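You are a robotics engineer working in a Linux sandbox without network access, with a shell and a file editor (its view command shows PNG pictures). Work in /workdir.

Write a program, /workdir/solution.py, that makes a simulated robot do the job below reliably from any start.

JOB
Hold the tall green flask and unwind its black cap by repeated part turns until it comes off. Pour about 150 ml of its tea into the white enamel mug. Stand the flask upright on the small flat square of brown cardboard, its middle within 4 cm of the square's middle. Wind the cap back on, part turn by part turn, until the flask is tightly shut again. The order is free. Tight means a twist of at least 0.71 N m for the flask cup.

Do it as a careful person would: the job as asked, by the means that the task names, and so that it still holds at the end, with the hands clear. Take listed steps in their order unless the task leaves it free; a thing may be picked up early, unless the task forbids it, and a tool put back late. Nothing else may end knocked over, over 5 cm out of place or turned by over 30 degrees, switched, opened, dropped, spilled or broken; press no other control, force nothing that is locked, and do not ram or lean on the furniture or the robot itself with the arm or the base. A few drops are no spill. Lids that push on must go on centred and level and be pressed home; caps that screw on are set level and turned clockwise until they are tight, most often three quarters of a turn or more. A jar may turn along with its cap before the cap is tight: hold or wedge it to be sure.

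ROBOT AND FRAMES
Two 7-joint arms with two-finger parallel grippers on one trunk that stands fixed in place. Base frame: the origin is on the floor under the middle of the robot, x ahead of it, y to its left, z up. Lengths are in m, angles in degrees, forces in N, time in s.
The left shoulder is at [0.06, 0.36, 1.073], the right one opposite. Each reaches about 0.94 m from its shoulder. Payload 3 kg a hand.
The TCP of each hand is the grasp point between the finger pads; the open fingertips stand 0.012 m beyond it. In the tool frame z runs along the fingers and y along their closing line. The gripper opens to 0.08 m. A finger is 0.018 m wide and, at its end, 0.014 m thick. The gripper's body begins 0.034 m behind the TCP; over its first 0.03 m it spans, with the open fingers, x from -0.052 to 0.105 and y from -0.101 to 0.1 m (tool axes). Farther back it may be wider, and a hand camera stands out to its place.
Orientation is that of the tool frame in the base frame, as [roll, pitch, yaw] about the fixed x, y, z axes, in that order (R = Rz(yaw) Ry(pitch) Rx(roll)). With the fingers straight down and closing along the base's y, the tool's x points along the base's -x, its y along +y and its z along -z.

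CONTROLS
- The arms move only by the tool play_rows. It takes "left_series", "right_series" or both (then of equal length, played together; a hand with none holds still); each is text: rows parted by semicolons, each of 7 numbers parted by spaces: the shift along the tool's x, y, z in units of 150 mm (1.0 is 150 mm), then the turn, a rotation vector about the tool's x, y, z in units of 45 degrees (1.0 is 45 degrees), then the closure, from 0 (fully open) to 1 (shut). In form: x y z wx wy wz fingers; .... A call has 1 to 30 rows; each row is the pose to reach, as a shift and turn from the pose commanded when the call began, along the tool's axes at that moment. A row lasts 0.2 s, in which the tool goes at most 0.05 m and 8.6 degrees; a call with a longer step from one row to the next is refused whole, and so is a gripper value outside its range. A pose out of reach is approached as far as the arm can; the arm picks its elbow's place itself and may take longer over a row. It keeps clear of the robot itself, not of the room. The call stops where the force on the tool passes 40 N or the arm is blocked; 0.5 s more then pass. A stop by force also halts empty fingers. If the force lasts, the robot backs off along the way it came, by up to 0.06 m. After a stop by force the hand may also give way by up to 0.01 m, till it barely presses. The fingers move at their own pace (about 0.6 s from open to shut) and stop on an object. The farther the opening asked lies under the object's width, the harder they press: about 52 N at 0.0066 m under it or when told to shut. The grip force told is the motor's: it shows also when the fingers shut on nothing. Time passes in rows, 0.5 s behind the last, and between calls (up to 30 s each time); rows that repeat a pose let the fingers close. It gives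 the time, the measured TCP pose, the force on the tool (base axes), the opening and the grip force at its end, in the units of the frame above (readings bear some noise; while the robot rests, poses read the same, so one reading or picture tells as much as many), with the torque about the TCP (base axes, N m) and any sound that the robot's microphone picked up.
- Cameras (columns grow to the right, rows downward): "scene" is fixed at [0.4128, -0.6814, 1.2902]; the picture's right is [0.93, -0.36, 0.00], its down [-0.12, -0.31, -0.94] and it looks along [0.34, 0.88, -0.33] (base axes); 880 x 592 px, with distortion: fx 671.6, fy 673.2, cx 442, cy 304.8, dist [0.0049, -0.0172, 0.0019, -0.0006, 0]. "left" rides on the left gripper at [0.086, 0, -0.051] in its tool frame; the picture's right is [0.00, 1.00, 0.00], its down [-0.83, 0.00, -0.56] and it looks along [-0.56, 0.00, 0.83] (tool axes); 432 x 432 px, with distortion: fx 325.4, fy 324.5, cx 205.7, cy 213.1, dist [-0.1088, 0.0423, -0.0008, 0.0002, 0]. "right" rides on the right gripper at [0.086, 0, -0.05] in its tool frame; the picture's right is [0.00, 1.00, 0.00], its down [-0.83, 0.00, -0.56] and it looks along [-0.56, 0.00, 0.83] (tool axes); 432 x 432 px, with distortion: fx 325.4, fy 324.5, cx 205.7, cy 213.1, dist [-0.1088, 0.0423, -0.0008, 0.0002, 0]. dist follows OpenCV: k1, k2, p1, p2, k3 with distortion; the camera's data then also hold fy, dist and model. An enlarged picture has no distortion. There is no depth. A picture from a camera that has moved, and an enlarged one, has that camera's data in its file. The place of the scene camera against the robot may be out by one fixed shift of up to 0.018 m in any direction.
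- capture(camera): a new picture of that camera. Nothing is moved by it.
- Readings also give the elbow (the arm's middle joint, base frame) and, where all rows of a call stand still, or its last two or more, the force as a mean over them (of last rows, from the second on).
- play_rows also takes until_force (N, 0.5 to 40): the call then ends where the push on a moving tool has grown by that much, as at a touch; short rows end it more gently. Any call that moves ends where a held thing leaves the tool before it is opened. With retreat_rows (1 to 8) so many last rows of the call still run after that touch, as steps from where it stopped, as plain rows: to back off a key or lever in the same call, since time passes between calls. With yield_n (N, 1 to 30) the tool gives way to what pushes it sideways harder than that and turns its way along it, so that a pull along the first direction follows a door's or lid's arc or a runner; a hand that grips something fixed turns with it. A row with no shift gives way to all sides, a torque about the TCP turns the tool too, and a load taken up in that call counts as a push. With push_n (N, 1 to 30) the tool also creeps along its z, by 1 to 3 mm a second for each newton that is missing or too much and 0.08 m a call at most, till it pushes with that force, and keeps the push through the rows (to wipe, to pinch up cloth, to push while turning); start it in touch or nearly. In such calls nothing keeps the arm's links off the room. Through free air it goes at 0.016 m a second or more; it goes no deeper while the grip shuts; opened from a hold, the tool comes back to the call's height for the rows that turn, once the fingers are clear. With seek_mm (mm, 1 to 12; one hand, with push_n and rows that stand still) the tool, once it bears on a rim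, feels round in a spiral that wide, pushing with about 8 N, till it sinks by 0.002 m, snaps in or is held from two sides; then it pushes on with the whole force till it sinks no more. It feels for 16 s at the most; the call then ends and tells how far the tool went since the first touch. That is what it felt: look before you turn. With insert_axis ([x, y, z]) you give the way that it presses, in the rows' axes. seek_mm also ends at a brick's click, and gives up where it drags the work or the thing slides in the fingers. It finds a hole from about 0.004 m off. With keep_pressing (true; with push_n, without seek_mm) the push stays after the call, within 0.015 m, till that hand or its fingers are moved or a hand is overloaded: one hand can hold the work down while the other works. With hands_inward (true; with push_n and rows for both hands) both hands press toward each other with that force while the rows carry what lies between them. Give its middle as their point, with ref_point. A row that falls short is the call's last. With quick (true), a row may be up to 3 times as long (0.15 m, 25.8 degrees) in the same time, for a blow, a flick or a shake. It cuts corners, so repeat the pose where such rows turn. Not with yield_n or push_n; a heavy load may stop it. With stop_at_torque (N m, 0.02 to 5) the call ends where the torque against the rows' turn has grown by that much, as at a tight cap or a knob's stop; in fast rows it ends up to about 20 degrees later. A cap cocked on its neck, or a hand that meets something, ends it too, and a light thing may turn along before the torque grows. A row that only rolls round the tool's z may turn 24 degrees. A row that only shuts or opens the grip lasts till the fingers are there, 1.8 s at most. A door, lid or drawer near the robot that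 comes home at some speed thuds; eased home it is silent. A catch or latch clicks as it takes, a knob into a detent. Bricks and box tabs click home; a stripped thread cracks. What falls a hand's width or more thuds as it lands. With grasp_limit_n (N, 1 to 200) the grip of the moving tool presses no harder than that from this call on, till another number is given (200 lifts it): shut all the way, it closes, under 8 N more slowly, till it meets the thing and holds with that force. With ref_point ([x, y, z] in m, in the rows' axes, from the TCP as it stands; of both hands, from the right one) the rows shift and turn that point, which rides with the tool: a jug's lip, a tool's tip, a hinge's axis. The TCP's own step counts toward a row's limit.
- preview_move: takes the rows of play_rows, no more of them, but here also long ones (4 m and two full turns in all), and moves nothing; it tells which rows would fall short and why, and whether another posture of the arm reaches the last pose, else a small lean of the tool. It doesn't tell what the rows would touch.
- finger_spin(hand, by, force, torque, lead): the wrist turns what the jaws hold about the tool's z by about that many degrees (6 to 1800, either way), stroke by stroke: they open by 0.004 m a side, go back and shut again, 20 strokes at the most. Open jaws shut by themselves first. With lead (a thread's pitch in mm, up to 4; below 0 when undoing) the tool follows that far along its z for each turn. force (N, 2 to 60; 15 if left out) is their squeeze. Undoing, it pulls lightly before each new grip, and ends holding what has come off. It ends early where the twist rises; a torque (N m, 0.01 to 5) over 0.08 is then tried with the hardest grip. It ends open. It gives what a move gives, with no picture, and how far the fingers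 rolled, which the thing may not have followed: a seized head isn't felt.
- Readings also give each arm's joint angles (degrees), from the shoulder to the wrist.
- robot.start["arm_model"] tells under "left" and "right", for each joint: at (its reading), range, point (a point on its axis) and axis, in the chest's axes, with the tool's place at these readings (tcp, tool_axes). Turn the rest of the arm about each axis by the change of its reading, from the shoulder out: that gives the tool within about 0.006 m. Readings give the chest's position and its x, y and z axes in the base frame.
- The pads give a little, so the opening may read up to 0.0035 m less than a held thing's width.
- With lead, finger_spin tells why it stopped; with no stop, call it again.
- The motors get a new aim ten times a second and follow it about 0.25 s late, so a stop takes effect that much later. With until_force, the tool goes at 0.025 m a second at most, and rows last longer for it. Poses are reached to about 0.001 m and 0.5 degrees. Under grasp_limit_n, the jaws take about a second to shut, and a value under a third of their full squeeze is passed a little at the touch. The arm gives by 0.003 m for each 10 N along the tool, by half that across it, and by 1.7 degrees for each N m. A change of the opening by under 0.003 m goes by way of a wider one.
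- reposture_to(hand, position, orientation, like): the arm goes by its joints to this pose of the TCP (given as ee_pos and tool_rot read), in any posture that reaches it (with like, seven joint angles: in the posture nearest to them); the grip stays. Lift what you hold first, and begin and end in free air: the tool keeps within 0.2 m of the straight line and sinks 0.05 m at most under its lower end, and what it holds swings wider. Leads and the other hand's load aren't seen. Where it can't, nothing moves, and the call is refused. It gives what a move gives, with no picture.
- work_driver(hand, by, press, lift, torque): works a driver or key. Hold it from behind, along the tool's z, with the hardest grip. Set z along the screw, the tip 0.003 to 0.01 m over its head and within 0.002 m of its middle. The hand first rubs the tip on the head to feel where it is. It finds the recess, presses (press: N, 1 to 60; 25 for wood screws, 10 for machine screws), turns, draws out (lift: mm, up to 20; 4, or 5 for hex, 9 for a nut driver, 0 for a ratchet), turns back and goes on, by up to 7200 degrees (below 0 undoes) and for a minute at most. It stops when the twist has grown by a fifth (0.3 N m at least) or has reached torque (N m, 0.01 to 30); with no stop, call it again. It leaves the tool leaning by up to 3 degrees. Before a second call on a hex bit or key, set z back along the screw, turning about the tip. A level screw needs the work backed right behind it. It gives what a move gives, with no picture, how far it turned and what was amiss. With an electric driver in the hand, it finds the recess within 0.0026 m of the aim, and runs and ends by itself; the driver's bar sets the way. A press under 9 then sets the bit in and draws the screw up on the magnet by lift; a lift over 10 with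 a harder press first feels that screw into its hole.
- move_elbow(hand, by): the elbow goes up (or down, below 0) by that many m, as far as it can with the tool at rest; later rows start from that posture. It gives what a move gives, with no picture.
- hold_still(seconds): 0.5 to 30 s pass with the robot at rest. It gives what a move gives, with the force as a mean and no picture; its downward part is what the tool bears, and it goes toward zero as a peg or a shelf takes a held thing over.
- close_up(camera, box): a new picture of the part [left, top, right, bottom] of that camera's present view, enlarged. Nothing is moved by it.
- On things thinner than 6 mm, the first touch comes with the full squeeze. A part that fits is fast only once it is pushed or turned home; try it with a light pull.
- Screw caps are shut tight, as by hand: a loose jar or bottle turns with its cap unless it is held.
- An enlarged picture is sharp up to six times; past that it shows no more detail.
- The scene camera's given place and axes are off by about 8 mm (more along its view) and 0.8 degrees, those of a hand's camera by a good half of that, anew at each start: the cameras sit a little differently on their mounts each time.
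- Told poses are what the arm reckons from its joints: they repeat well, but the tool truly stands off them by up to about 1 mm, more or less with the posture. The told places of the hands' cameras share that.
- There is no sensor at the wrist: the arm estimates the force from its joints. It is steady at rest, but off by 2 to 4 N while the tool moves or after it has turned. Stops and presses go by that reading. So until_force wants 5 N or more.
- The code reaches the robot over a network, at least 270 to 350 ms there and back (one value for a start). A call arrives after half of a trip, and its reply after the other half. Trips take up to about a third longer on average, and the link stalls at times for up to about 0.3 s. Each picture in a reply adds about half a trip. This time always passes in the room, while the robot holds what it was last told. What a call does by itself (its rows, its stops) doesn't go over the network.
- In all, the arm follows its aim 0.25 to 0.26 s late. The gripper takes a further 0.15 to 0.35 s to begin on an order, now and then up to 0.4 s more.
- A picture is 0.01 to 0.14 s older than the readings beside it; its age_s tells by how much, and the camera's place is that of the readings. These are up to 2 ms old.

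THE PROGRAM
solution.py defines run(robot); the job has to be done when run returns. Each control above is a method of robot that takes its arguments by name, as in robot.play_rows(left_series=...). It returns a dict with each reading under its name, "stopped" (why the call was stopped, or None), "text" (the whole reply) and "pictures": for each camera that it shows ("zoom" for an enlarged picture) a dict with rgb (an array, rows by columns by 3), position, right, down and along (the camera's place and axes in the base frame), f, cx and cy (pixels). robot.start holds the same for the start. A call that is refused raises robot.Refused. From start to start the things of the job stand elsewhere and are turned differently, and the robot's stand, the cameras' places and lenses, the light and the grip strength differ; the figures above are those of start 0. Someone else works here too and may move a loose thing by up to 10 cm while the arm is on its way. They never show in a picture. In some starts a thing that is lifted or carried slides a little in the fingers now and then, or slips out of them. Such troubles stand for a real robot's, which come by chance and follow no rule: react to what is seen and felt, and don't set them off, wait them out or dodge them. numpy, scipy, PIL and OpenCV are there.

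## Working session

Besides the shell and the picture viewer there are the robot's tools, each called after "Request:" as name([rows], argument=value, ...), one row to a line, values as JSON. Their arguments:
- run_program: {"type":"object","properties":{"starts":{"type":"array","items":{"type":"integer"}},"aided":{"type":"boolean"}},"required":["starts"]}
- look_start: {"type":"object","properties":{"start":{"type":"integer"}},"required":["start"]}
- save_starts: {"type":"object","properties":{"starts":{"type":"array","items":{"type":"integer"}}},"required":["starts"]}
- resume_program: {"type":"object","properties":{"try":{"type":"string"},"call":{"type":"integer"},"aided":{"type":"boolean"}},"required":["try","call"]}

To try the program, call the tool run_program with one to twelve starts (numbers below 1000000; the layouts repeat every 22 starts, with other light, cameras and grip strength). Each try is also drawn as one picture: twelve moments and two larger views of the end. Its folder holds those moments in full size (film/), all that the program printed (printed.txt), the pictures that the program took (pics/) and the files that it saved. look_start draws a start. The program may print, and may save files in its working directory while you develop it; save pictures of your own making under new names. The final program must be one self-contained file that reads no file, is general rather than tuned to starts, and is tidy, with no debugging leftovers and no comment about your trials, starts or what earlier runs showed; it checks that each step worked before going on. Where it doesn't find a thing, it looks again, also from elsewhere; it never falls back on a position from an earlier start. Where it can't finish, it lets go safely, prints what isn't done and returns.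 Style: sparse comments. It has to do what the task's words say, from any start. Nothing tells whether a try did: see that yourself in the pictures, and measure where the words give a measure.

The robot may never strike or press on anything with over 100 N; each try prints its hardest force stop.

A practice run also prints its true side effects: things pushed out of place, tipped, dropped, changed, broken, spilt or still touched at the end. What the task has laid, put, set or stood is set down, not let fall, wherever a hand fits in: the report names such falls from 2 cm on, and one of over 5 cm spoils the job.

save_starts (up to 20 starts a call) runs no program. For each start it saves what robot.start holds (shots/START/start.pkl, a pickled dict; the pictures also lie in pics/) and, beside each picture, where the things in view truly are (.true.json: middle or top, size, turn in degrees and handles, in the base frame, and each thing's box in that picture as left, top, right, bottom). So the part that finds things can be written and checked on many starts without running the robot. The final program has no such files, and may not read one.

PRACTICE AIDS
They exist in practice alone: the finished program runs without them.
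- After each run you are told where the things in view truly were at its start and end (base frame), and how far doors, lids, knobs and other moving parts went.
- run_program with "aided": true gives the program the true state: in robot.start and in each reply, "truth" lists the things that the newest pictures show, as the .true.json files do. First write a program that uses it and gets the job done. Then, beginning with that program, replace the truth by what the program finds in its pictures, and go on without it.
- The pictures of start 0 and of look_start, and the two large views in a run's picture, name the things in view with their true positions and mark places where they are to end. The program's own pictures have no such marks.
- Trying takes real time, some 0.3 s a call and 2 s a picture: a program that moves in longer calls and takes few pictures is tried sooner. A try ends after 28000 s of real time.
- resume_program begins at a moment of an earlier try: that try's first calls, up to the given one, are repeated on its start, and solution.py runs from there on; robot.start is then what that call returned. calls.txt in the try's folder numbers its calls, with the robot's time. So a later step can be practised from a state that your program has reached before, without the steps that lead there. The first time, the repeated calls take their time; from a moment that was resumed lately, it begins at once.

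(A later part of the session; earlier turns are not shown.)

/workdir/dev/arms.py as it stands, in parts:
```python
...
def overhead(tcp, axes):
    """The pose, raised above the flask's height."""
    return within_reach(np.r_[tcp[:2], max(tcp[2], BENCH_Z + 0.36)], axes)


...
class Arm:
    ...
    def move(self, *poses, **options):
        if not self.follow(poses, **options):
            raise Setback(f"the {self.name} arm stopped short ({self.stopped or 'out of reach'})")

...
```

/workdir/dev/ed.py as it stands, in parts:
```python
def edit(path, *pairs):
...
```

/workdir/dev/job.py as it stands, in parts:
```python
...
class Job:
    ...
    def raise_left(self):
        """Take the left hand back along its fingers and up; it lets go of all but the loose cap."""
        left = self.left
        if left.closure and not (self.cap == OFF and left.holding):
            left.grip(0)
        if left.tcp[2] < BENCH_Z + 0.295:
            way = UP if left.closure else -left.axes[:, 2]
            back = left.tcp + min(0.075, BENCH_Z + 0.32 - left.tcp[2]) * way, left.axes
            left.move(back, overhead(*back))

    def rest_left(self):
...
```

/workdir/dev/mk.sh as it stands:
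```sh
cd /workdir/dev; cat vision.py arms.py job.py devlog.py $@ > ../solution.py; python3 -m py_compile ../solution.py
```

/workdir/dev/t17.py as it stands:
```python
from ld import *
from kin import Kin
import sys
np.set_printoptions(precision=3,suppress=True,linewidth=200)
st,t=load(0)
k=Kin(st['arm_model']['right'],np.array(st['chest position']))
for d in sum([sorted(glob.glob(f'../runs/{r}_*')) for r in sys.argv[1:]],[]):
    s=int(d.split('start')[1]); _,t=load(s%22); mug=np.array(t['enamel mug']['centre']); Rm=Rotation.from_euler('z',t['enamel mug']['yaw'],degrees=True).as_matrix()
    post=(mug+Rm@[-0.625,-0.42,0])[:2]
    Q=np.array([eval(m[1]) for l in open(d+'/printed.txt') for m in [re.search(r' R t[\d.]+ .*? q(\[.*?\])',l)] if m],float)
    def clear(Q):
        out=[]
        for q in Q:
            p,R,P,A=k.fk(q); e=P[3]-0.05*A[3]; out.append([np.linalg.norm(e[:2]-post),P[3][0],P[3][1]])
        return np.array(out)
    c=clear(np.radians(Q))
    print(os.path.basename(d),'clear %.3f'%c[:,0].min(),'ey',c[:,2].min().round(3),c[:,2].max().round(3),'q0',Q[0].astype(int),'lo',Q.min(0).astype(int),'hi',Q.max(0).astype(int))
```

```bash
cd /workdir; cat dev/vision.py; cat dev/sm.sh dev/br.sh dev/cq.sh dev/ed.py
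```

```text
"""Uncap the flask, pour a measure of tea, cap it again and stand it on the cardboard.

The right hand holds the flask from the side. The left hand works the cap from above,
and its camera watches the level in the mug.
"""
from collections import Counter
from itertools import product

import cv2
import numpy as np
from scipy import ndimage
from scipy.optimize import least_squares
from scipy.spatial.transform import Rotation

BENCH_Z = 0.800
BODY_RADIUS = 0.038
SHOULDER_HEIGHT, NECK_RADIUS, FLASK_HEIGHT = 0.193, 0.0275, 0.253
CAP_RADIUS, CAP_HEIGHT, CAP_TOP = 0.037, 0.066, 0.265
CAP_PROFILE = np.array([(-0.033, 0.0365), (-0.027, 0.0365), (0.027, 0.034), (0.031, 0.0325), (0.033, 0.029)])
RIM_RADIUS, RIM_TUBE, RIM_HEIGHT = 0.043, 0.0014, 0.079
MUG_BORE, MUG_DEPTH = 0.0395, 0.0755
CARD_SIZE, CARD_THICKNESS = (0.100, 0.075), 0.004

CELL = 0.002
UP = np.array([0.0, 0.0, 1.0])


def norm(v):
    return np.linalg.norm(v, axis=-1)


def unit(v):
    return v / norm(v)[..., None]


def level(degrees):
    """The horizontal unit vector of a bearing."""
    a = np.radians(degrees)
    return np.stack([np.cos(a), np.sin(a), 0 * a], axis=-1)


def bearing(v):
    return np.degrees(np.arctan2(v[1], v[0]))


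def apart(a, b):
    return norm(np.asarray(a)[..., :2] - np.asarray(b)[..., :2])


def turn(axis, degrees):
    return Rotation.from_rotvec(np.asarray(axis, float) * degrees, degrees=True).as_matrix()


def frame_about(axis):
    """Axes with x along this one and y level."""
    across = level(bearing(axis) + 90)
    return np.c_[axis, across, np.cross(axis, across)]


# ---------------------------------------------------------------- pictures

class View:
    """A picture and its camera, corrected by `mount` (shift, then turn, in camera axes)."""

    def __init__(self, picture, mount=np.zeros(6)):
        axes = np.array([picture["right"], picture["down"], picture["along"]], float)
        self.eye = np.array(picture["position"], float) + mount[:3] @ axes
        self.axes = turn(mount[3:], 1).T @ axes
        self.focal = np.array([picture["f"], picture.get("fy") or picture["f"]])
        self.centre = np.array([picture["cx"], picture["cy"]])
        self.dist = np.zeros(5) if picture.get("dist") is None else picture["dist"]
        self.size = np.array(picture["rgb"].shape[1::-1])
        self.rgb = cv2.GaussianBlur(picture["rgb"].astype(np.float32), (0, 0), 0.7)
        self.log = np.log(self.rgb + 8)
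        self.light, bright = self.log.mean(axis=2), self.log.max(axis=2)
        self.black = np.percentile(bright, 70) - bright - 1.5 * np.maximum(np.ptp(self.log, axis=2) - 0.35, 0)
        self.navy = 0.5 * self.log[..., 2] - 1.5 * self.log[..., 0]
        self.green = self.log[..., 1] - np.maximum(self.log[..., 0], self.log[..., 2])

    def project(self, points):
        local = (np.asarray(points) - self.eye) @ self.axes.T
        depth = np.maximum(local[..., 2], 1e-3)
        x, y = (np.clip(local[..., i] / depth, -1.5, 1.5) for i in (0, 1))
        k1, k2, p1, p2, k3 = self.dist
        r2 = x * x + y * y
        gain = 1 + r2 * (k1 + r2 * (k2 + r2 * k3))
        bent = np.stack([x * gain + 2 * p1 * x * y + p2 * (r2 + 2 * x * x),
                         y * gain + 2 * p2 * x * y + p1 * (r2 + 2 * y * y)], axis=-1)
        return bent * self.focal + self.centre

    def shows(self, pixels):
        return ((pixels >= 1) & (pixels <= self.size - 2)).all(axis=-1)


def sample(image, pixels):
    if image.ndim == 3:
        return np.stack([sample(image[..., c], pixels) for c in range(3)], axis=-1)
    where = np.moveaxis(pixels[..., ::-1], -1, 0)
    return ndimage.map_coordinates(image, where, order=1, mode="nearest")


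def grid(middle, half, z, cell=CELL):
    steps = np.arange(-round(half / cell), round(half / cell) + 1) * cell
    x, y = np.meshgrid(middle[0] + steps, middle[1] + steps, indexing="ij")
    return np.stack([x, y, np.full_like(x, z)], axis=-1)


def peak(points, score):
    at = np.unravel_index(score.argmax(), score.shape)
    return points[at].copy(), score[at]


def mean_under(image, mask):
    kernel = (mask / mask.sum()).astype(np.float32)
    return cv2.filter2D(image.astype(np.float32), -1, kernel, borderType=cv2.BORDER_CONSTANT)


def fit_outline(view, image, outline, start, spread, reaches, least_drop):
    """Fit outline(values) -> (points, outward directions) to where the image falls off.

    Returns the values and the share of the visible outline that lies on such an edge.
    """
    values = start = np.array(start, float)
    spread = np.broadcast_to(spread, start.shape).astype(float)
    for reach in reaches:
        points, outward = outline(values)
        pixels = view.project(points)
        normals = unit(view.project(points + 1e-4 * outward) - pixels + 1e-12)
        steps = np.arange(-reach - 2, reach + 2.1, 0.25)
        profile = sample(image, pixels[:, None] + steps[:, None] * normals[:, None])
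        drop = profile[:, :-16] - profile[:, 16:]
        best = (drop + profile[:, 4:-12] - profile[:, 12:-4]).argmax(axis=1)
        edges = pixels + steps[8 + best, None] * normals
        visible = view.shows(pixels)
        good = visible & view.shows(edges) & (drop[np.arange(len(best)), best] > least_drop)
        if good.sum() < 8:
            return values, 0.0

        def misses(v):
            return ((view.project(outline(v)[0]) - edges) * normals).sum(axis=1)[good]

        values = least_squares(lambda v: np.r_[misses(v), (v - start) / spread], values,
                               loss="cauchy", f_scale=max(0.8, reach / 5), x_scale=spread,
                               max_nfev=25).x
    return values, (np.abs(misses(values)) < 2).sum() / max(visible.sum(), len(visible) / 2)


def calibrate_mount(picture, tcp, axes):
    """How a hand camera sits on its mount, from the outline of the open finger pads."""
    view = View(picture)
    points, outward = [], []
    for s in (-1, 1):
        corners = np.array([[8.75, 41.5 * s, 9.9], [8.75, 49.8 * s, 9.9], [8.75, 49.8 * s, -4.55],
                            [-10.4, 49.65 * s, -4.55], [-10.4, 41 * s, -4.55]]) / 1000
        for a, b, n in zip(corners, corners[1:], ([0, 0, 1], [0, s, 0.8], [-0.8, s, 0], [-1, 0, 0])):
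            points += list(np.linspace(a, b, 10)[2:-2])
            outward += [n] * 6
    local = (np.array(points) @ axes.T + tcp - view.eye) @ view.axes.T
    outward = unit(np.array(outward, float)) @ axes.T

    def outline(mount):
        return view.eye + (local - mount[:3]) @ turn(mount[3:], 1) @ view.axes, outward

    steps = np.arange(-0.012, 0.0121, 0.001)
    shifts = np.stack(np.meshgrid(steps, steps, 1.5 * steps), axis=-1).reshape(-1, 3)
    shifted = view.eye + (local[::2] - shifts[:, None]) @ view.axes
    outside, inside = (sample(view.light, view.project(shifted + d * outward[::2]))
                       for d in (0.001, -0.001))
    shift, _ = peak(shifts, np.clip(outside - inside, -0.4, 0.4).mean(axis=1))
    return fit_outline(view, -view.light, outline, np.r_[shift, 0, 0, 0],
                       [0.02, 0.02, 0.02, 0.25, 0.25, 1.0], (4, 2), 0.15)


def silhouette(view, foot, axis, heights, radii):
    """Both side lines of a round thing as the camera sees them: points, outward directions."""
    toward = view.eye - foot
    toward = toward - (toward @ axis)[..., None] * axis
    distance = norm(toward)[..., None, None]
    toward = unit(toward)[..., None, :]
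    heights, radii = (np.tile(v, 2)[:, None] for v in np.broadcast_arrays(heights, radii))
    side = np.repeat([1, -1], len(heights) // 2)[:, None]
    cos = np.minimum(radii / distance, 0.99)
    outward = cos * toward + side * np.sqrt(1 - cos ** 2) * np.cross(axis, toward)
    return foot[..., None, :] + heights * axis + radii * outward, outward


def ring(view, middle, axis, radius, ways):
    """Points of a circle in these directions from its middle, and outward directions as seen."""
    points = middle + radius * ways
    across = unit(np.cross(np.cross(axis, ways), points - view.eye))
    return points, across * np.sign((across * ways).sum(axis=1, keepdims=True))


def joined(*outlines):
    return [np.vstack(part) for part in zip(*outlines)]


def contrast(view, image, points, outward):
    outside, inside = (sample(image, view.project(points + d * outward)) for d in (0.0015, -0.0015))
    return np.clip(inside - outside, -0.4, 0.4).mean()


def spot_flask(views, middle, half, cell):
    """The foot of the upright flask to about a cell, or None."""
    feet = grid(middle, half, BENCH_Z, cell)
    heights = np.linspace(0.03, 0.18, 6)
    total = 0
    for view in views:
        green = np.clip((view.green - 0.1) / 0.15, 0, 1)
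        points, outward = silhouette(view, feet, UP, heights, BODY_RADIUS)
        inside, outside = (view.project(points + d * outward) for d in (-0.012, 0.012))
        cap = view.project(feet + (CAP_TOP + 0.03) * UP)
        score = view.shows(inside) * (1.3 * sample(green, inside) - 0.3 - sample(green, outside))
        total = total + score.mean(axis=-1) - 0.5 * view.shows(cap) * sample(green, cap)
    foot, score = peak(feet, ndimage.gaussian_filter(total, 0.005 / cell))
    return foot if score > 0.45 else None


def fit_flask(view, foot):
    """The foot and the axis of the standing flask from its two side lines, or None."""
    def place(v):
        axis = unit(np.r_[v[2:], 1])
        return np.r_[v[:2] - 0.13 * axis[:2], foot[2]], axis

    def outline(v):
        return silhouette(view, *place(v), np.linspace(0.04, 0.18, 24), BODY_RADIUS)

    reach = round(0.014 * view.focal[0] / norm(foot + 0.12 * UP - view.eye))
    values, share = fit_outline(view, view.green, outline, [*foot[:2], 0, 0], 0.03, (reach, 8, 3), 0.08)
    DEBUG['flask'] = np.degrees(values[2:]).round(1), share
    if norm(values[2:]) < 0.04 or share < 0.9:
        values, share = fit_outline(view, view.green, outline, [*values[:2], 0, 0],
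                                    [0.03, 0.03, 1e-5, 1e-5], (5, 3), 0.08)
    return place(values) if share > 0.6 else None


def fit_held_flask(view, tcp, axes, capped):
    """The middle of the held flask's shoulder in the tool frame, or None."""
    axis = axes[:, 0]
    ways = level(np.arange(-45, 46, 3) if capped else np.r_[-100:-55:3, 58:101:3]) @ -axes[:, ::-1].T

    def outline(v):
        middle = tcp + axes @ v
        body = silhouette(view, middle, axis, np.linspace(-0.018, -0.009, 4), BODY_RADIUS)
        if capped:
            points, outward = ring(view, middle + 0.0075 * axis, axis, CAP_RADIUS, ways)
            return joined(body, (points, -outward))
        return joined(body, ring(view, middle, axis, BODY_RADIUS - 0.0005, ways),
                      silhouette(view, middle, axis, np.linspace(0.02, 0.04, 8), NECK_RADIUS))

    image = np.minimum(cv2.GaussianBlur(view.green, (0, 0), 1.2), 0.3)
    start = max(((x, y, z) for x in np.arange(0.012, 0.054, 0.002) for y in (-0.0015, 0, 0.0015)
                 for z in np.arange(-0.002, 0.018, 0.002)), key=lambda v: contrast(view, image, *outline(v)))
    middle, share = fit_outline(view, image, outline, start, 0.01, (12, 8, 5), 0.04)
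    DEBUG['held'] = (middle * 1000).round(1), round(float(share), 2), round(float(contrast(view, image, *outline(middle))), 2)
    return middle if share > 0.4 else None


def spot_mug(views, middle, half):
    """The middle of the mug's rim, a thin dark ring with white inside, or None."""
    margin = 26
    points = grid(middle, half + margin * CELL, BENCH_Z + RIM_HEIGHT)
    inner = np.s_[margin:-margin, margin:-margin]

    def around(image, radius):
        shifts = [np.c_[np.eye(2), -radius / CELL * way[1::-1]] for way in level(np.arange(0, 360, 15))]
        return np.array([cv2.warpAffine(np.float32(image), s, image.shape)[inner] for s in shifts])

    found = []
    for view in views:
        pixels = view.project(points)
        navy, log = sample(view.navy, pixels), sample(view.log, pixels)
        white = view.shows(pixels) & (np.ptp(log, axis=-1) < 0.55)
        blue = mean_under(log[..., 2] - log[..., 0] > 0.35, norm(grid((0, 0), 0.05, 0)) < 0.05)
        beside = np.maximum(around(navy, RIM_RADIUS - 0.004), around(navy, RIM_RADIUS + 0.004))
        ridge = np.clip((around(navy, RIM_RADIUS) - beside) / 0.06, 0, 1)
        score = (ridge * around(white, RIM_RADIUS - 0.01)).mean(axis=0)
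        found.append(peak(points[inner], score * np.clip(1.7 - 6 * blue[inner], 0, 1)))
    rim, score = max(found, key=lambda f: f[1])
    DEBUG['mug'] = [round(float(f[1]), 2) for f in found]
    return rim if score > 0.5 else None


def fit_rim(view, rim, height_spread=1e-4):
    """The middle of the mug's rim, refined, or None. Its height follows only from its size."""
    ways = level(np.arange(0, 360, 6.0))

    def outline(middle):
        points, outward = ring(view, middle, UP, RIM_RADIUS, ways)
        return joined((points + RIM_TUBE * outward, outward), (points - RIM_TUBE * outward, -outward))

    reach = max(3, round(0.003 * view.focal[0] / norm(rim - view.eye)))
    middle, share = fit_outline(view, view.navy, outline, rim, [0.01, 0.01, height_spread], (reach, 3), 0.15)
    DEBUG['rim'] = share
    return middle if share > 0.3 else None


def tea_volume(view, rim):
    """Millilitres in the mug, from where the tea meets its far wall; None if that is hidden."""
    depths = np.arange(0.008, MUG_DEPTH + 0.009, 0.0005)
    ways = level(bearing(rim - view.eye) + np.arange(-75, 76, 3))
    wall = rim + MUG_BORE * ways - depths[:, None, None] * UP
    sight = view.eye - wall
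    through = apart(wall + sight * depths[:, None, None] / sight[..., 2:], rim) < MUG_BORE - 0.001
    log = sample(view.log, view.project(wall))
    clear = through & (log[..., 1] - log[..., 0] < 0.12)
    dark, red = log[..., 0] - 2 * log[..., 2], log[..., 0] - log[..., 2]
    if clear[:20].sum() < 100:
        return None
    tea = clear & (red - np.median(red[:20][clear[:20]]) > 0.2)
    above, below, deeper = np.s_[:-14], np.s_[4:-10], np.s_[14:]
    seen = clear[above] & clear[deeper]
    step = np.clip(dark[below] - dark[above], 0, 0.8) * tea[deeper] * seen
    score = ndimage.uniform_filter1d(step.sum(axis=1) / np.maximum(seen.sum(axis=1), 12), 3)
    depth, best = peak(depths[2:-12], score)
    DEBUG['tea'] = (round(float(depth), 4), round(float(best), 2), int(seen[score.argmax()].sum()), np.dstack([dark, red, clear]), log)
    if best < 0.1:
        return 0.0 if tea[-30:].sum() < 0.5 * clear[-30:].sum() else None
    return 1e6 * np.pi * MUG_BORE ** 2 * max(MUG_DEPTH - depth, 0.001)


def bench_maps(views, points):
    """How much each point of the bench top looks like bare wood, and like cardboard."""
    wood = card = np.zeros(points.shape[:2])
    for view in views:
        pixels = view.project(points)
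        log = cv2.GaussianBlur(sample(view.log, pixels), (0, 0), 1.0)
        red, yellow = log[..., 0] - log[..., 1], log[..., 1] - log[..., 2]
        warm = view.shows(pixels) & (red > 0.12) & (yellow > 0.15) & (yellow < 0.7)
        orange = warm & (yellow - red > -0.02)
        if orange.sum() < 500:
            continue
        tint = yellow - red - np.median((yellow - red)[orange])
        full = warm * np.clip(2.5 - abs(red - np.median(red[orange]) - 0.01) / 0.03, 0, 1)
        wood = np.maximum(wood, full * np.clip(3 - abs(tint) / 0.02, 0, 1))
        card = np.maximum(card, full * np.clip(3 - abs(tint + 0.105) / 0.02, 0, 1))
    return wood, card


def spot_card(views, middle, half, least=0.5):
    """The middle of the cardboard, or None. Parts that are hidden count neither way."""
    points = grid(middle, half, BENCH_Z + CARD_THICKNESS)
    wood, card = bench_maps(views, points)
    offsets = grid((0, 0), 0.08, 0)
    found = []
    for angle in range(0, 180, 10):
        beyond = (abs(offsets @ turn(UP, angle))[..., :2] - np.array(CARD_SIZE) / 2).max(axis=-1)
        border = (beyond > 0.004) & (beyond < 0.014)
        found.append(peak(points, mean_under(card - wood, beyond < 0) - mean_under(card, border)))
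    middle, score = max(found, key=lambda f: f[1])
    DEBUG['card'] = score
    return middle if score > least else None


def bare_places(views, middle):
    """Places on the bench with a hand's width of bare wood around them."""
    points = grid(middle, 0.3, BENCH_Z)
    bare = mean_under(bench_maps(views, points)[0], norm(grid((0, 0), 0.05, 0)) < 0.05)
    return points[::10, ::10][bare[::10, ::10] > 0.95]


def spot_cap(view, places, least):
    """The one of these places that holds a dark lump of the cap's size, or None."""
    dark = np.clip((view.black - 0.5) / 0.3, 0, 1)
    pixels = view.project(places)
    scale = view.focal[0] / np.maximum((places - view.eye) @ view.axes[2], 0.05)
    circle = scale[:, None, None] * level(np.arange(0, 360, 20))[:, :2]
    core, inside, outside = (sample(dark, pixels[:, None] + r * circle).mean(axis=1) for r in (0.012, 0.036, 0.056))
    place, score = peak(places, view.shows(pixels) * (core + inside) / 2 - outside)
    DEBUG['cap'] = score
    return place if score > least else None


def draw_cap(view, middle, axis):
    """How much the cap would darken each pixel; its hollow is darkest."""
    circle = level(np.arange(0, 360, 10))[:, :2] @ frame_about(axis)[:, 1:].T
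    hollow = [(CAP_PROFILE[:1] - [0, 0.007], 255)] * int((middle - view.eye) @ axis > CAP_HEIGHT / 2)
    image = np.zeros(view.black.shape, np.uint8)
    for profile, shade in [(CAP_PROFILE, 150)] + hollow:
        pixels = view.project(np.vstack([middle + height * axis + radius * circle for height, radius in profile]))
        cv2.fillConvexPoly(image, cv2.convexHull(np.int32(pixels * 16)), shade, shift=4)
    return image


def match_cap(view, middle, axis):
    """How well the cap's edges fit the picture near this place, and the level shift that fits best."""
    drawn = draw_cap(view, middle, axis)
    if not drawn.any():
        return 0.0, np.zeros(3)
    room = round(0.012 * view.focal[0] / norm(middle - view.eye))
    left, top, width, height = cv2.boundingRect(drawn)

    def around(image, margin):
        size = width + 2 * margin, height + 2 * margin
        return cv2.getRectSubPix(np.float32(image), size, (left + (width - 1) / 2, top + (height - 1) / 2))

    def edges(part):
        return np.float32(cv2.GaussianBlur(part, (0, 0), 0.06 * room) - cv2.GaussianBlur(part, (0, 0), 0.25 * room))

    dark = np.interp(around(view.black, 3 * room), [0.2, 0.9, 1.3, 2.1], [0, 1, 1.2, 2.2])
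    _, score, _, at = cv2.minMaxLoc(cv2.matchTemplate(edges(dark), edges(around(drawn, room)), cv2.TM_CCOEFF_NORMED))
    slopes = (view.project(middle + 0.001 * np.eye(3)[:2]) - view.project(middle)) / 0.001
    return score, np.r_[(np.array(at) - 2 * room) @ np.linalg.pinv(slopes), 0]


def fit_cap(views, poses, least):
    """The best of these poses (middle, axis toward the closed end), shifted as the last view asks; or None."""
    matches = [[match_cap(view, *pose) for view in views] for pose in poses]
    scores = [np.mean([score for score, _ in match]) for match in matches]
    best = np.argmax(scores)
    middle, axis = poses[best]
    DEBUG['capfit'] = middle + matches[best][-1][1], axis, np.sort(scores)[::-1][[0, len(scores) // 4]]
    return (middle + matches[best][-1][1], axis) if scores[best] > least else None


DEBUG = {}
# one line per run
for d in $(ls -d /workdir/runs/$1_* | sort -t t -k3 -n); do f=$d/printed.txt; echo "$(basename $d): $(grep -o 'about [0-9]*' $f | tr '\n' ' ') tw $(grep '## tw' $f | tail -1 | cut -c7-) x$(grep -c '## tw' $f) seated $(grep '## seated' $f | cut -c11- | tr '\n' ' ') $(grep -E 'SETBACK|REFUS|Error|heard|leant|Not done' $f | sed 's/^ *//' | cut -c1-70 | uniq -c | sed 's/^ *//' | tr '\n' '|')"; done
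# brief log
for r in "$@"; do echo "== $r"; grep -E '^##|SETB|STOPP|TEXT|REFUS|Error|^[A-Z]' /workdir/runs/$r/printed.txt | grep -v -E 'TEXT stopped in|as was asked|## refresh|## flask [01]|tea [0-9.]* 0.0 ' | sed -E 's/np.float64\(([0-9.-]{1,4})[0-9]*\)/\1/g; s/array//g; s/  +/ /g; s/^## //' | cut -c1-${W:-110} | tr '\n' '|' | sed 's/|STEP/\nSTEP/g'; echo; done
for d in /workdir/runs/$1_*; do echo "== $(basename $d)"; sed -n '/DROP ROW/,$p' $d/printed.txt | grep -E '^## (DROP|grasp|SETB|seated|STEP)|TRUE flask cup|Error|^Not|leant|out of reach, a' | awk '/TRUE/{t=$0;next} {if(t&&/grasp|SETBACK fetch/)print t; if(/grasp|SETBACK fetch/)t=""; print}' | sed -E 's/^## STEP ([a-z_]*).*/>\1/; s/ +/ /g; s/^## //; s/TRUE flask cup/T/; s/.*as far as the arm can://; s/SETBACK [a-z_]* /!/' | grep -v practice | cut -c1-${W:-90} | uniq | head -${N:-24} | tr '\n' '|'; echo; done
def edit(path, *pairs):
    s=open('/workdir/dev/'+path).read()
    for a,b in pairs:
        if isinstance(a,tuple):
            assert s.count(a[0])==1,(path,a,s.count(a[0]))
            i=s.index(a[0]); j=s.index(a[1],i+1); s=s[:i]+b+s[j:]
        else:
            assert s.count(a)==1,(path,a,s.count(a))
            s=s.replace(a,b)
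    open('/workdir/dev/'+path,'w').write(s)
```

```bash
cd /workdir/dev; python3 - <<'E'
from ed import edit
edit('job.py',("            left.move(back, overhead(*back))\n","            left.move(back, overhead(*back), step=0.015 if left.holding else 0.035)\n"))
E
sh mk.sh; ls ../runs | sed 's/_.*start/ /' | awk '{print $NF}' | sort -n | uniq | tr '\n' ' '
```

```text
0 1 2 3 4 5 6 7 8 9 10 11 12 13 14 15 16 17 18 19 20 22 23 24 25 28 33 38 39 
```

Request:
run_program(starts=[44,48,55,63,64,45,46,47])

```text
start 44: the program ran to its end; ended at 203 s after 129 calls; force stops 0; side effects: none; picture: runs/030_start44/film.png
truly, at the start (base frame, m): vacuum flask middle [0.843, 0.012, 0.926], turned -85.0 degrees; enamel mug middle [0.863, -0.085, 0.841], turned 0.0 degrees; cardboard scrap middle [0.708, -0.076, 0.802], turned -62.0 degrees; kitchen scale tare button middle [0.724, 0.375, 0.819], slid to -0.0 (shut 0.0, open 0.002); flask cup middle [0.843, 0.012, 1.032], turned -85.0 degrees; open plastic bag middle [0.827, 0.217, 0.824]
truly, at the end (base frame, m): vacuum flask middle [0.709, -0.074, 0.93], turned -82.0 degrees; enamel mug middle [0.863, -0.085, 0.841], turned 0.0 degrees; cardboard scrap middle [0.711, -0.075, 0.802], turned -62.0 degrees; flask cup middle [0.709, -0.074, 1.036], turned -36.0 degrees; grey tongue panel middle [0.749, -0.19, 0.801], its own corners [[0.82, -0.216, 0.801], [0.82, -0.164, 0.801], [0.691, -0.156, 0.801], [0.691, -0.224, 0.801]], 100% lying open; grey tongue panel middle [0.75, -0.285, 0.801], its own corners [[0.822, -0.304, 0.801], [0.817, -0.252, 0.801], [0.688, -0.258, 0.801], [0.695, -0.325, 0.801]], 100% lying open; lot card middle [0.91, -0.15, 0.8], turned -90.0 degrees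; open plastic bag middle [0.827, 0.217, 0.824]; kitchen scale tare button middle [0.724, 0.375, 0.819], slid to -0.0 (shut 0.0, open 0.002); right top drawer middle [0.835, -0.33, 0.664], slid to 0.0 (shut 0.0, open 0.33)
truly, parts that move: kitchen scale tare button slides from 0 (shut) to 2 (open) mm: -0 at the start, -0 to -0 on the way, -0 at the end; middle top drawer slides from 0 (shut) to 330 (open) mm: 0 at the start, 0 to 0 on the way, 0 at the end; right top drawer slides from 0 (shut) to 330 (open) mm: 0 at the start, 0 to 0 on the way, 0 at the end

start 48: the program ran to its end; ended at 208 s after 137 calls; force stops 0; side effects: none; picture: runs/030_start48/film.png
truly, at the start (base frame, m): vacuum flask middle [0.775, -0.006, 0.926], turned -35.0 degrees; enamel mug middle [0.763, -0.135, 0.841], turned 0.0 degrees; cardboard scrap middle [0.596, -0.115, 0.802], turned 151.0 degrees; flask cup middle [0.775, -0.006, 1.032], turned -36.0 degrees; open plastic bag middle [0.727, 0.167, 0.824]; kitchen scale tare button middle [0.624, 0.325, 0.819], slid to -0.0 (shut 0.0, open 0.002)
truly, at the end (base frame, m): vacuum flask middle [0.594, -0.111, 0.93], turned -42.0 degrees; enamel mug middle [0.763, -0.135, 0.841], turned 0.0 degrees; cardboard scrap middle [0.598, -0.116, 0.802], turned 151.0 degrees; flask cup middle [0.594, -0.111, 1.036], turned 6.0 degrees; grey tongue panel middle [0.649, -0.24, 0.801], its own corners [[0.72, -0.266, 0.801], [0.72, -0.214, 0.801], [0.591, -0.206, 0.801], [0.591, -0.274, 0.801]], 100% lying open; grey tongue panel middle [0.65, -0.335, 0.801], its own corners [[0.722, -0.354, 0.801], [0.717, -0.302, 0.801], [0.588, -0.308, 0.801], [0.595, -0.375, 0.801]], 100% lying open; lot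 card middle [0.81, -0.2, 0.8], turned -90.0 degrees; kitchen scale tare button middle [0.624, 0.325, 0.819], slid to -0.0 (shut 0.0, open 0.002); open plastic bag middle [0.727, 0.167, 0.824]; right top drawer middle [0.735, -0.38, 0.664], slid to 0.0 (shut 0.0, open 0.33)
truly, parts that move: kitchen scale tare button slides from 0 (shut) to 2 (open) mm: -0 at the start, -0 to -0 on the way, -0 at the end; middle top drawer slides from 0 (shut) to 330 (open) mm: 0 at the start, 0 to 0 on the way, 0 at the end; right top drawer slides from 0 (shut) to 330 (open) mm: 0 at the start, 0 to 0 on the way, 0 at the end

start 55: the program ran to its end; ended at 234 s after 151 calls; force stops 0; side effects: none; picture: runs/030_start55/film.png
truly, at the start (base frame, m): vacuum flask middle [0.557, -0.5, 0.926], turned 99.0 degrees; enamel mug middle [0.48, -0.599, 0.841], turned -45.0 degrees; cardboard scrap middle [0.448, -0.393, 0.802], turned 156.0 degrees; flask cup middle [0.557, -0.5, 1.032], turned 99.0 degrees
truly, at the end (base frame, m): vacuum flask middle [0.445, -0.397, 0.93], turned 102.0 degrees; enamel mug middle [0.48, -0.599, 0.841], turned -45.0 degrees; cardboard scrap middle [0.449, -0.393, 0.802], turned 155.0 degrees; flask cup middle [0.445, -0.397, 1.036], turned 148.0 degrees; grey tongue panel middle [0.325, -0.593, 0.801], its own corners [[0.357, -0.662, 0.801], [0.393, -0.625, 0.801], [0.307, -0.528, 0.801], [0.26, -0.576, 0.801]], 100% lying open; grey tongue panel middle [0.258, -0.661, 0.801], its own corners [[0.296, -0.725, 0.801], [0.329, -0.685, 0.801], [0.233, -0.598, 0.801], [0.191, -0.65, 0.801]], 100% lying open; lot card middle [0.467, -0.679, 0.8], turned -135.0 degrees; grey tongue panel middle [0.191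, -0.728, 0.801], its own corners [[0.236, -0.788, 0.801], [0.264, -0.745, 0.801], [0.16, -0.668, 0.801], [0.123, -0.724, 0.801]], 100% lying open; rubber stamp middle [0.52, -0.795, 0.839], turned -135.0 degrees; open plastic bag middle [0.667, -0.36, 0.824]; middle top drawer middle [0.583, -0.455, 0.664], slid to 0.0 (shut 0.0, open 0.33); ink pad middle [0.424, -0.863, 0.808], turned -45.0 degrees; right top drawer middle [0.287, -0.753, 0.664], slid to 0.0 (shut 0.0, open 0.33)
truly, parts that move: middle top drawer slides from 0 (shut) to 330 (open) mm: 0 at the start, 0 to 0 on the way, 0 at the end; right top drawer slides from 0 (shut) to 330 (open) mm: 0 at the start, 0 to 0 on the way, 0 at the end; kitchen scale tare button slides from 0 (shut) to 2 (open) mm: -0 at the start, -0 to -0 on the way, -0 at the end

start 63: the program ran to its end; ended at 217 s after 135 calls; force stops 0; side effects: none; picture: runs/030_start63/film.png
truly, at the start (base frame, m): vacuum flask middle [0.608, -0.135, 0.926], turned -72.0 degrees; enamel mug middle [0.763, -0.135, 0.841], turned 0.0 degrees; cardboard scrap middle [0.695, 0.013, 0.802], turned -166.0 degrees; flask cup middle [0.608, -0.135, 1.032], turned -72.0 degrees; grey tongue panel middle [0.65, -0.335, 0.801], its own corners [[0.722, -0.354, 0.801], [0.717, -0.302, 0.801], [0.588, -0.308, 0.801], [0.595, -0.375, 0.801]], 100% lying open; grey tongue panel middle [0.65, -0.43, 0.801], its own corners [[0.724, -0.441, 0.801], [0.713, -0.39, 0.801], [0.585, -0.41, 0.801], [0.599, -0.475, 0.801]], 100% lying open
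truly, at the end (base frame, m): vacuum flask middle [0.693, 0.009, 0.93], turned -65.0 degrees; enamel mug middle [0.763, -0.135, 0.841], turned 0.0 degrees; cardboard scrap middle [0.695, 0.015, 0.802], turned -166.0 degrees; flask cup middle [0.693, 0.009, 1.036], turned -17.0 degrees; grey tongue panel middle [0.649, -0.24, 0.801], its own corners [[0.72, -0.266, 0.801], [0.72, -0.214, 0.801], [0.591, -0.206, 0.801], [0.591, -0.274, 0.801]], 100% lying open; lot card middle [0.81, -0.2, 0.8], turned -90.0 degrees; grey tongue panel middle [0.65, -0.335, 0.801], its own corners [[0.722, -0.354, 0.801], [0.717, -0.302, 0.801], [0.588, -0.308, 0.801], [0.595, -0.375, 0.801]], 100% lying open; open plastic bag middle [0.727, 0.167, 0.824]; kitchen scale tare button middle [0.624, 0.325, 0.819], slid to -0.0 (shut 0.0, open 0.002); grey tongue panel middle [0.65, -0.43, 0.801], its own corners [[0.724, -0.441, 0.801], [0.713, -0.39, 0.801], [0.585, -0.41, 0.801], [0.599, -0.475, 0.801]], 100% lying open; rubber stamp middle [0.93, -0.245, 0.839], turned -90.0 degrees; middle top drawer middle [0.734, 0.04, 0.664], slid to 0.0 (shut 0.0, open 0.33); kitchen scale middle [0.71, 0.38, 0.809], turned -90.0 degrees; ink pad middle [0.91, -0.36, 0.808], turned 0.0 degrees; clipboard middle [1.02, -0.04, 0.809], turned 0.0 degrees
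truly, parts that move: right top drawer slides from 0 (shut) to 330 (open) mm: 0 at the start, 0 to 0 on the way, 0 at the end; middle top drawer slides from 0 (shut) to 330 (open) mm: 0 at the start, 0 to 0 on the way, 0 at the end; kitchen scale tare button slides from 0 (shut) to 2 (open) mm: -0 at the start, -0 to -0 on the way, -0 at the end

start 64: the program ran to its end; ended at 200 s after 131 calls; force stops 0; side effects: none; picture: runs/030_start64/film.png
truly, at the start (base frame, m): vacuum flask middle [0.574, -0.466, 0.926], turned -151.0 degrees; enamel mug middle [0.515, -0.564, 0.841], turned -45.0 degrees; cardboard scrap middle [0.45, -0.411, 0.802], turned 144.0 degrees; flask cup middle [0.574, -0.466, 1.032], turned -151.0 degrees; grey tongue panel middle [0.36, -0.558, 0.801], its own corners [[0.392, -0.626, 0.801], [0.429, -0.59, 0.801], [0.343, -0.493, 0.801], [0.295, -0.54, 0.801]], 100% lying open; grey tongue panel middle [0.293, -0.625, 0.801], its own corners [[0.332, -0.69, 0.801], [0.364, -0.649, 0.801], [0.269, -0.562, 0.801], [0.227, -0.614, 0.801]], 100% lying open
truly, at the end (base frame, m): vacuum flask middle [0.454, -0.414, 0.93], turned -127.0 degrees; enamel mug middle [0.515, -0.564, 0.841], turned -45.0 degrees; cardboard scrap middle [0.451, -0.412, 0.802], turned 144.0 degrees; flask cup middle [0.454, -0.414, 1.036], turned -84.0 degrees; grey tongue panel middle [0.36, -0.558, 0.801], its own corners [[0.392, -0.626, 0.801], [0.429, -0.59, 0.801], [0.343, -0.493, 0.801], [0.295, -0.54, 0.801]], 100% lying open; grey tongue panel middle [0.293, -0.625, 0.801], its own corners [[0.332, -0.69, 0.801], [0.364, -0.649, 0.801], [0.269, -0.562, 0.801], [0.227, -0.614, 0.801]], 100% lying open; lot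 card middle [0.502, -0.643, 0.8], turned -135.0 degrees; grey tongue panel middle [0.226, -0.693, 0.801], its own corners [[0.271, -0.753, 0.801], [0.299, -0.709, 0.801], [0.195, -0.633, 0.801], [0.159, -0.689, 0.801]], 100% lying open; rubber stamp middle [0.555, -0.76, 0.839], turned -135.0 degrees; ink pad middle [0.46, -0.827, 0.808], turned -45.0 degrees; right top drawer middle [0.322, -0.718, 0.664], slid to 0.0 (shut 0.0, open 0.33); open plastic bag middle [0.703, -0.325, 0.824]; middle top drawer middle [0.618, -0.42, 0.664], slid to 0.0 (shut 0.0, open 0.33)
truly, parts that move: middle top drawer slides from 0 (shut) to 330 (open) mm: 0 at the start, 0 to 0 on the way, 0 at the end; kitchen scale tare button slides from 0 (shut) to 2 (open) mm: -0 at the start, -0 to -0 on the way, -0 at the end; right top drawer slides from 0 (shut) to 330 (open) mm: 0 at the start, 0 to 0 on the way, 0 at the end

start 45: the program ran to its end; ended at 209 s after 136 calls; force stops 0; side effects: none; picture: runs/030_start45/film.png
truly, at the start (base frame, m): vacuum flask middle [0.633, -0.114, 0.926], turned 175.0 degrees; enamel mug middle [0.813, -0.135, 0.841], turned 0.0 degrees; cardboard scrap middle [0.858, -0.018, 0.802], turned 8.0 degrees; flask cup middle [0.633, -0.114, 1.032], turned 175.0 degrees
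truly, at the end (base frame, m): vacuum flask middle [0.854, -0.017, 0.93], turned 172.0 degrees; enamel mug middle [0.813, -0.135, 0.841], turned 0.0 degrees; cardboard scrap middle [0.858, -0.018, 0.802], turned 8.0 degrees; flask cup middle [0.854, -0.017, 1.036], turned -141.0 degrees; lot card middle [0.86, -0.2, 0.8], turned -90.0 degrees; grey tongue panel middle [0.699, -0.24, 0.801], its own corners [[0.77, -0.266, 0.801], [0.77, -0.214, 0.801], [0.641, -0.206, 0.801], [0.641, -0.274, 0.801]], 100% lying open; grey tongue panel middle [0.7, -0.335, 0.801], its own corners [[0.772, -0.354, 0.801], [0.767, -0.302, 0.801], [0.638, -0.308, 0.801], [0.645, -0.375, 0.801]], 100% lying open; rubber stamp middle [0.98, -0.245, 0.839], turned -90.0 degrees; open plastic bag middle [0.777, 0.167, 0.824]; grey tongue panel middle [0.7, -0.43, 0.801], its own corners [[0.774, -0.441, 0.801], [0.763, -0.39, 0.801], [0.635, -0.41, 0.801], [0.649, -0.475, 0.801]], 100% lying open; kitchen scale tare button middle [0.674, 0.325, 0.819], slid to -0.0 (shut 0.0, open 0.002); ink pad middle [0.96, -0.36, 0.808], turned 0.0 degrees; kitchen scale middle [0.76, 0.38, 0.809], turned -90.0 degrees; middle top drawer middle [0.784, 0.04, 0.664], slid to 0.0 (shut 0.0, open 0.33); clipboard middle [1.07, -0.04, 0.809], turned 0.0 degrees; marker pen middle [1.0, 0.2, 0.809], turned 80.0 degrees
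truly, parts that move: right top drawer slides from 0 (shut) to 330 (open) mm: 0 at the start, 0 to 0 on the way, 0 at the end; middle top drawer slides from 0 (shut) to 330 (open) mm: 0 at the start, 0 to 0 on the way, 0 at the end; kitchen scale tare button slides from 0 (shut) to 2 (open) mm: -0 at the start, -0 to -0 on the way, -0 at the end

start 46: the program ran to its end; ended at 226 s after 146 calls; force stops 0; side effects: none; picture: runs/030_start46/film.png
truly, at the start (base frame, m): vacuum flask middle [0.837, -0.026, 0.926], turned -177.0 degrees; enamel mug middle [0.813, -0.135, 0.841], turned 0.0 degrees; cardboard scrap middle [0.665, -0.103, 0.802], turned 130.0 degrees; flask cup middle [0.837, -0.026, 1.032], turned -177.0 degrees; open plastic bag middle [0.777, 0.167, 0.824]
truly, at the end (base frame, m): vacuum flask middle [0.662, -0.106, 0.93], turned -174.0 degrees; enamel mug middle [0.813, -0.135, 0.841], turned 0.0 degrees; cardboard scrap middle [0.671, -0.104, 0.802], turned 129.0 degrees; flask cup middle [0.662, -0.106, 1.036], turned -128.0 degrees; grey tongue panel middle [0.699, -0.24, 0.801], its own corners [[0.77, -0.266, 0.801], [0.77, -0.214, 0.801], [0.641, -0.206, 0.801], [0.641, -0.274, 0.801]], 100% lying open; grey tongue panel middle [0.7, -0.335, 0.801], its own corners [[0.772, -0.354, 0.801], [0.767, -0.302, 0.801], [0.638, -0.308, 0.801], [0.645, -0.375, 0.801]], 100% lying open; lot card middle [0.86, -0.2, 0.8], turned -90.0 degrees; kitchen scale tare button middle [0.674, 0.325, 0.819], slid to -0.0 (shut 0.0, open 0.002); open plastic bag middle [0.777, 0.167, 0.824]; right top drawer middle [0.785, -0.38, 0.664], slid to 0.0 (shut 0.0, open 0.33)
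truly, parts that move: middle top drawer slides from 0 (shut) to 330 (open) mm: 0 at the start, 0 to 0 on the way, 0 at the end; kitchen scale tare button slides from 0 (shut) to 2 (open) mm: -0 at the start, -0 to -0 on the way, -0 at the end; right top drawer slides from 0 (shut) to 330 (open) mm: 0 at the start, 0 to 0 on the way, 0 at the end

start 47: the program ran to its end; ended at 208 s after 138 calls; force stops 0; side effects: none; picture: runs/030_start47/film.png
truly, at the start (base frame, m): vacuum flask middle [0.854, 0.015, 0.926], turned -96.0 degrees; enamel mug middle [0.863, -0.135, 0.841], turned 0.0 degrees; cardboard scrap middle [0.695, -0.079, 0.802], turned 151.0 degrees; flask cup middle [0.854, 0.015, 1.032], turned -96.0 degrees
truly, at the end (base frame, m): vacuum flask middle [0.69, -0.078, 0.93], turned -96.0 degrees; enamel mug middle [0.863, -0.135, 0.841], turned 0.0 degrees; cardboard scrap middle [0.698, -0.08, 0.802], turned 151.0 degrees; flask cup middle [0.69, -0.078, 1.036], turned -49.0 degrees; grey tongue panel middle [0.749, -0.24, 0.801], its own corners [[0.82, -0.266, 0.801], [0.82, -0.214, 0.801], [0.691, -0.206, 0.801], [0.691, -0.274, 0.801]], 100% lying open; grey tongue panel middle [0.75, -0.335, 0.801], its own corners [[0.822, -0.354, 0.801], [0.817, -0.302, 0.801], [0.688, -0.308, 0.801], [0.695, -0.375, 0.801]], 100% lying open; grey tongue panel middle [0.75, -0.43, 0.801], its own corners [[0.824, -0.441, 0.801], [0.813, -0.39, 0.801], [0.685, -0.41, 0.801], [0.699, -0.475, 0.801]], 100% lying open; lot card middle [0.91, -0.2, 0.8], turned -90.0 degrees; kitchen scale tare button middle [0.724, 0.325, 0.819], slid to -0.0 (shut 0.0, open 0.002); open plastic bag middle [0.827, 0.167, 0.824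]; right top drawer middle [0.835, -0.38, 0.664], slid to 0.0 (shut 0.0, open 0.33)
truly, parts that move: middle top drawer slides from 0 (shut) to 330 (open) mm: 0 at the start, 0 to 0 on the way, 0 at the end; right top drawer slides from 0 (shut) to 330 (open) mm: 0 at the start, 0 to 0 on the way, 0 at the end; kitchen scale tare button slides from 0 (shut) to 2 (open) mm: -0 at the start, -0 to -0 on the way, -0 at the end
```

```bash
cd /workdir; sh dev/sm.sh 030; cd dev; python3 t17.py 030
```

```text
030_start44: about 152  tw 1.24 x4 seated -0.0003  
030_start45: about 147  tw 1.15 x3 seated 0.0501 -0.0001  
030_start46: about 142  tw 1.15 x6 seated 0.0498 -0.0005  1 ## SETBACK seat_cap the flask slid in the fingers|
030_start47: about 157  tw 1.33 x8 seated -0.0001  
030_start48: about 152  tw 1.18 x10 seated -0.0005  
030_start55: about 135  tw 1.27 x10 seated -0.0002  1 ## SETBACK uncap the flask slid in the fingers|
030_start63: about 142  tw 1.16 x5 seated -0.0009  
030_start64: about 152  tw 1.18 x9 seated -0.0008  
030_start44 clear 0.109 ey -0.348 -0.248 q0 [ 12  14  -7 116 118  64  43] lo [  8  14  -7  73 118  51  19] hi [ 22  55  10 135 133  75 112]
030_start45 clear 0.136 ey -0.37 -0.283 q0 [-10 -16  -3 153 103  77  41] lo [-10 -16  -3  73 103  47  17] hi [ 12  55  20 153 128  78 105]
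030_start46 clear 0.142 ey -0.364 -0.261 q0 [ 11  14 -10 117 117  65  44] lo [  4  10 -10  80 116  56  18] hi [ 21  52   6 144 132  78 109]
030_start47 clear 0.159 ey -0.348 -0.244 q0 [ 17  16  -8 113 123  59  42] lo [  8  13 -10  69 119  50  21] hi [ 23  57   7 138 134  77 112]
030_start48 clear 0.135 ey -0.371 -0.259 q0 [ 13   7 -10 126 115  67  42] lo [  8   1 -16  94 111  61  19] hi [ 25  44   3 154 132  82 106]
030_start55 clear 0.187 ey -0.462 -0.327 q0 [-35 -34 -31 165  84  72  45] lo [-35 -34 -34 149  64  72  10] hi [-13  14 -20 165 126 106  98]
030_start63 clear 0.134 ey -0.373 -0.304 q0 [-16 -20  -2 158  99  80  42] lo [-16 -20  -2 108  99  58  17] hi [  8  36  22 158 127  80 102]
030_start64 clear 0.166 ey -0.459 -0.334 q0 [-36 -29 -22 163  90  76  43] lo [-36 -29 -29 148  66  76   8] hi [-18  14 -10 163 126 104 100]
```

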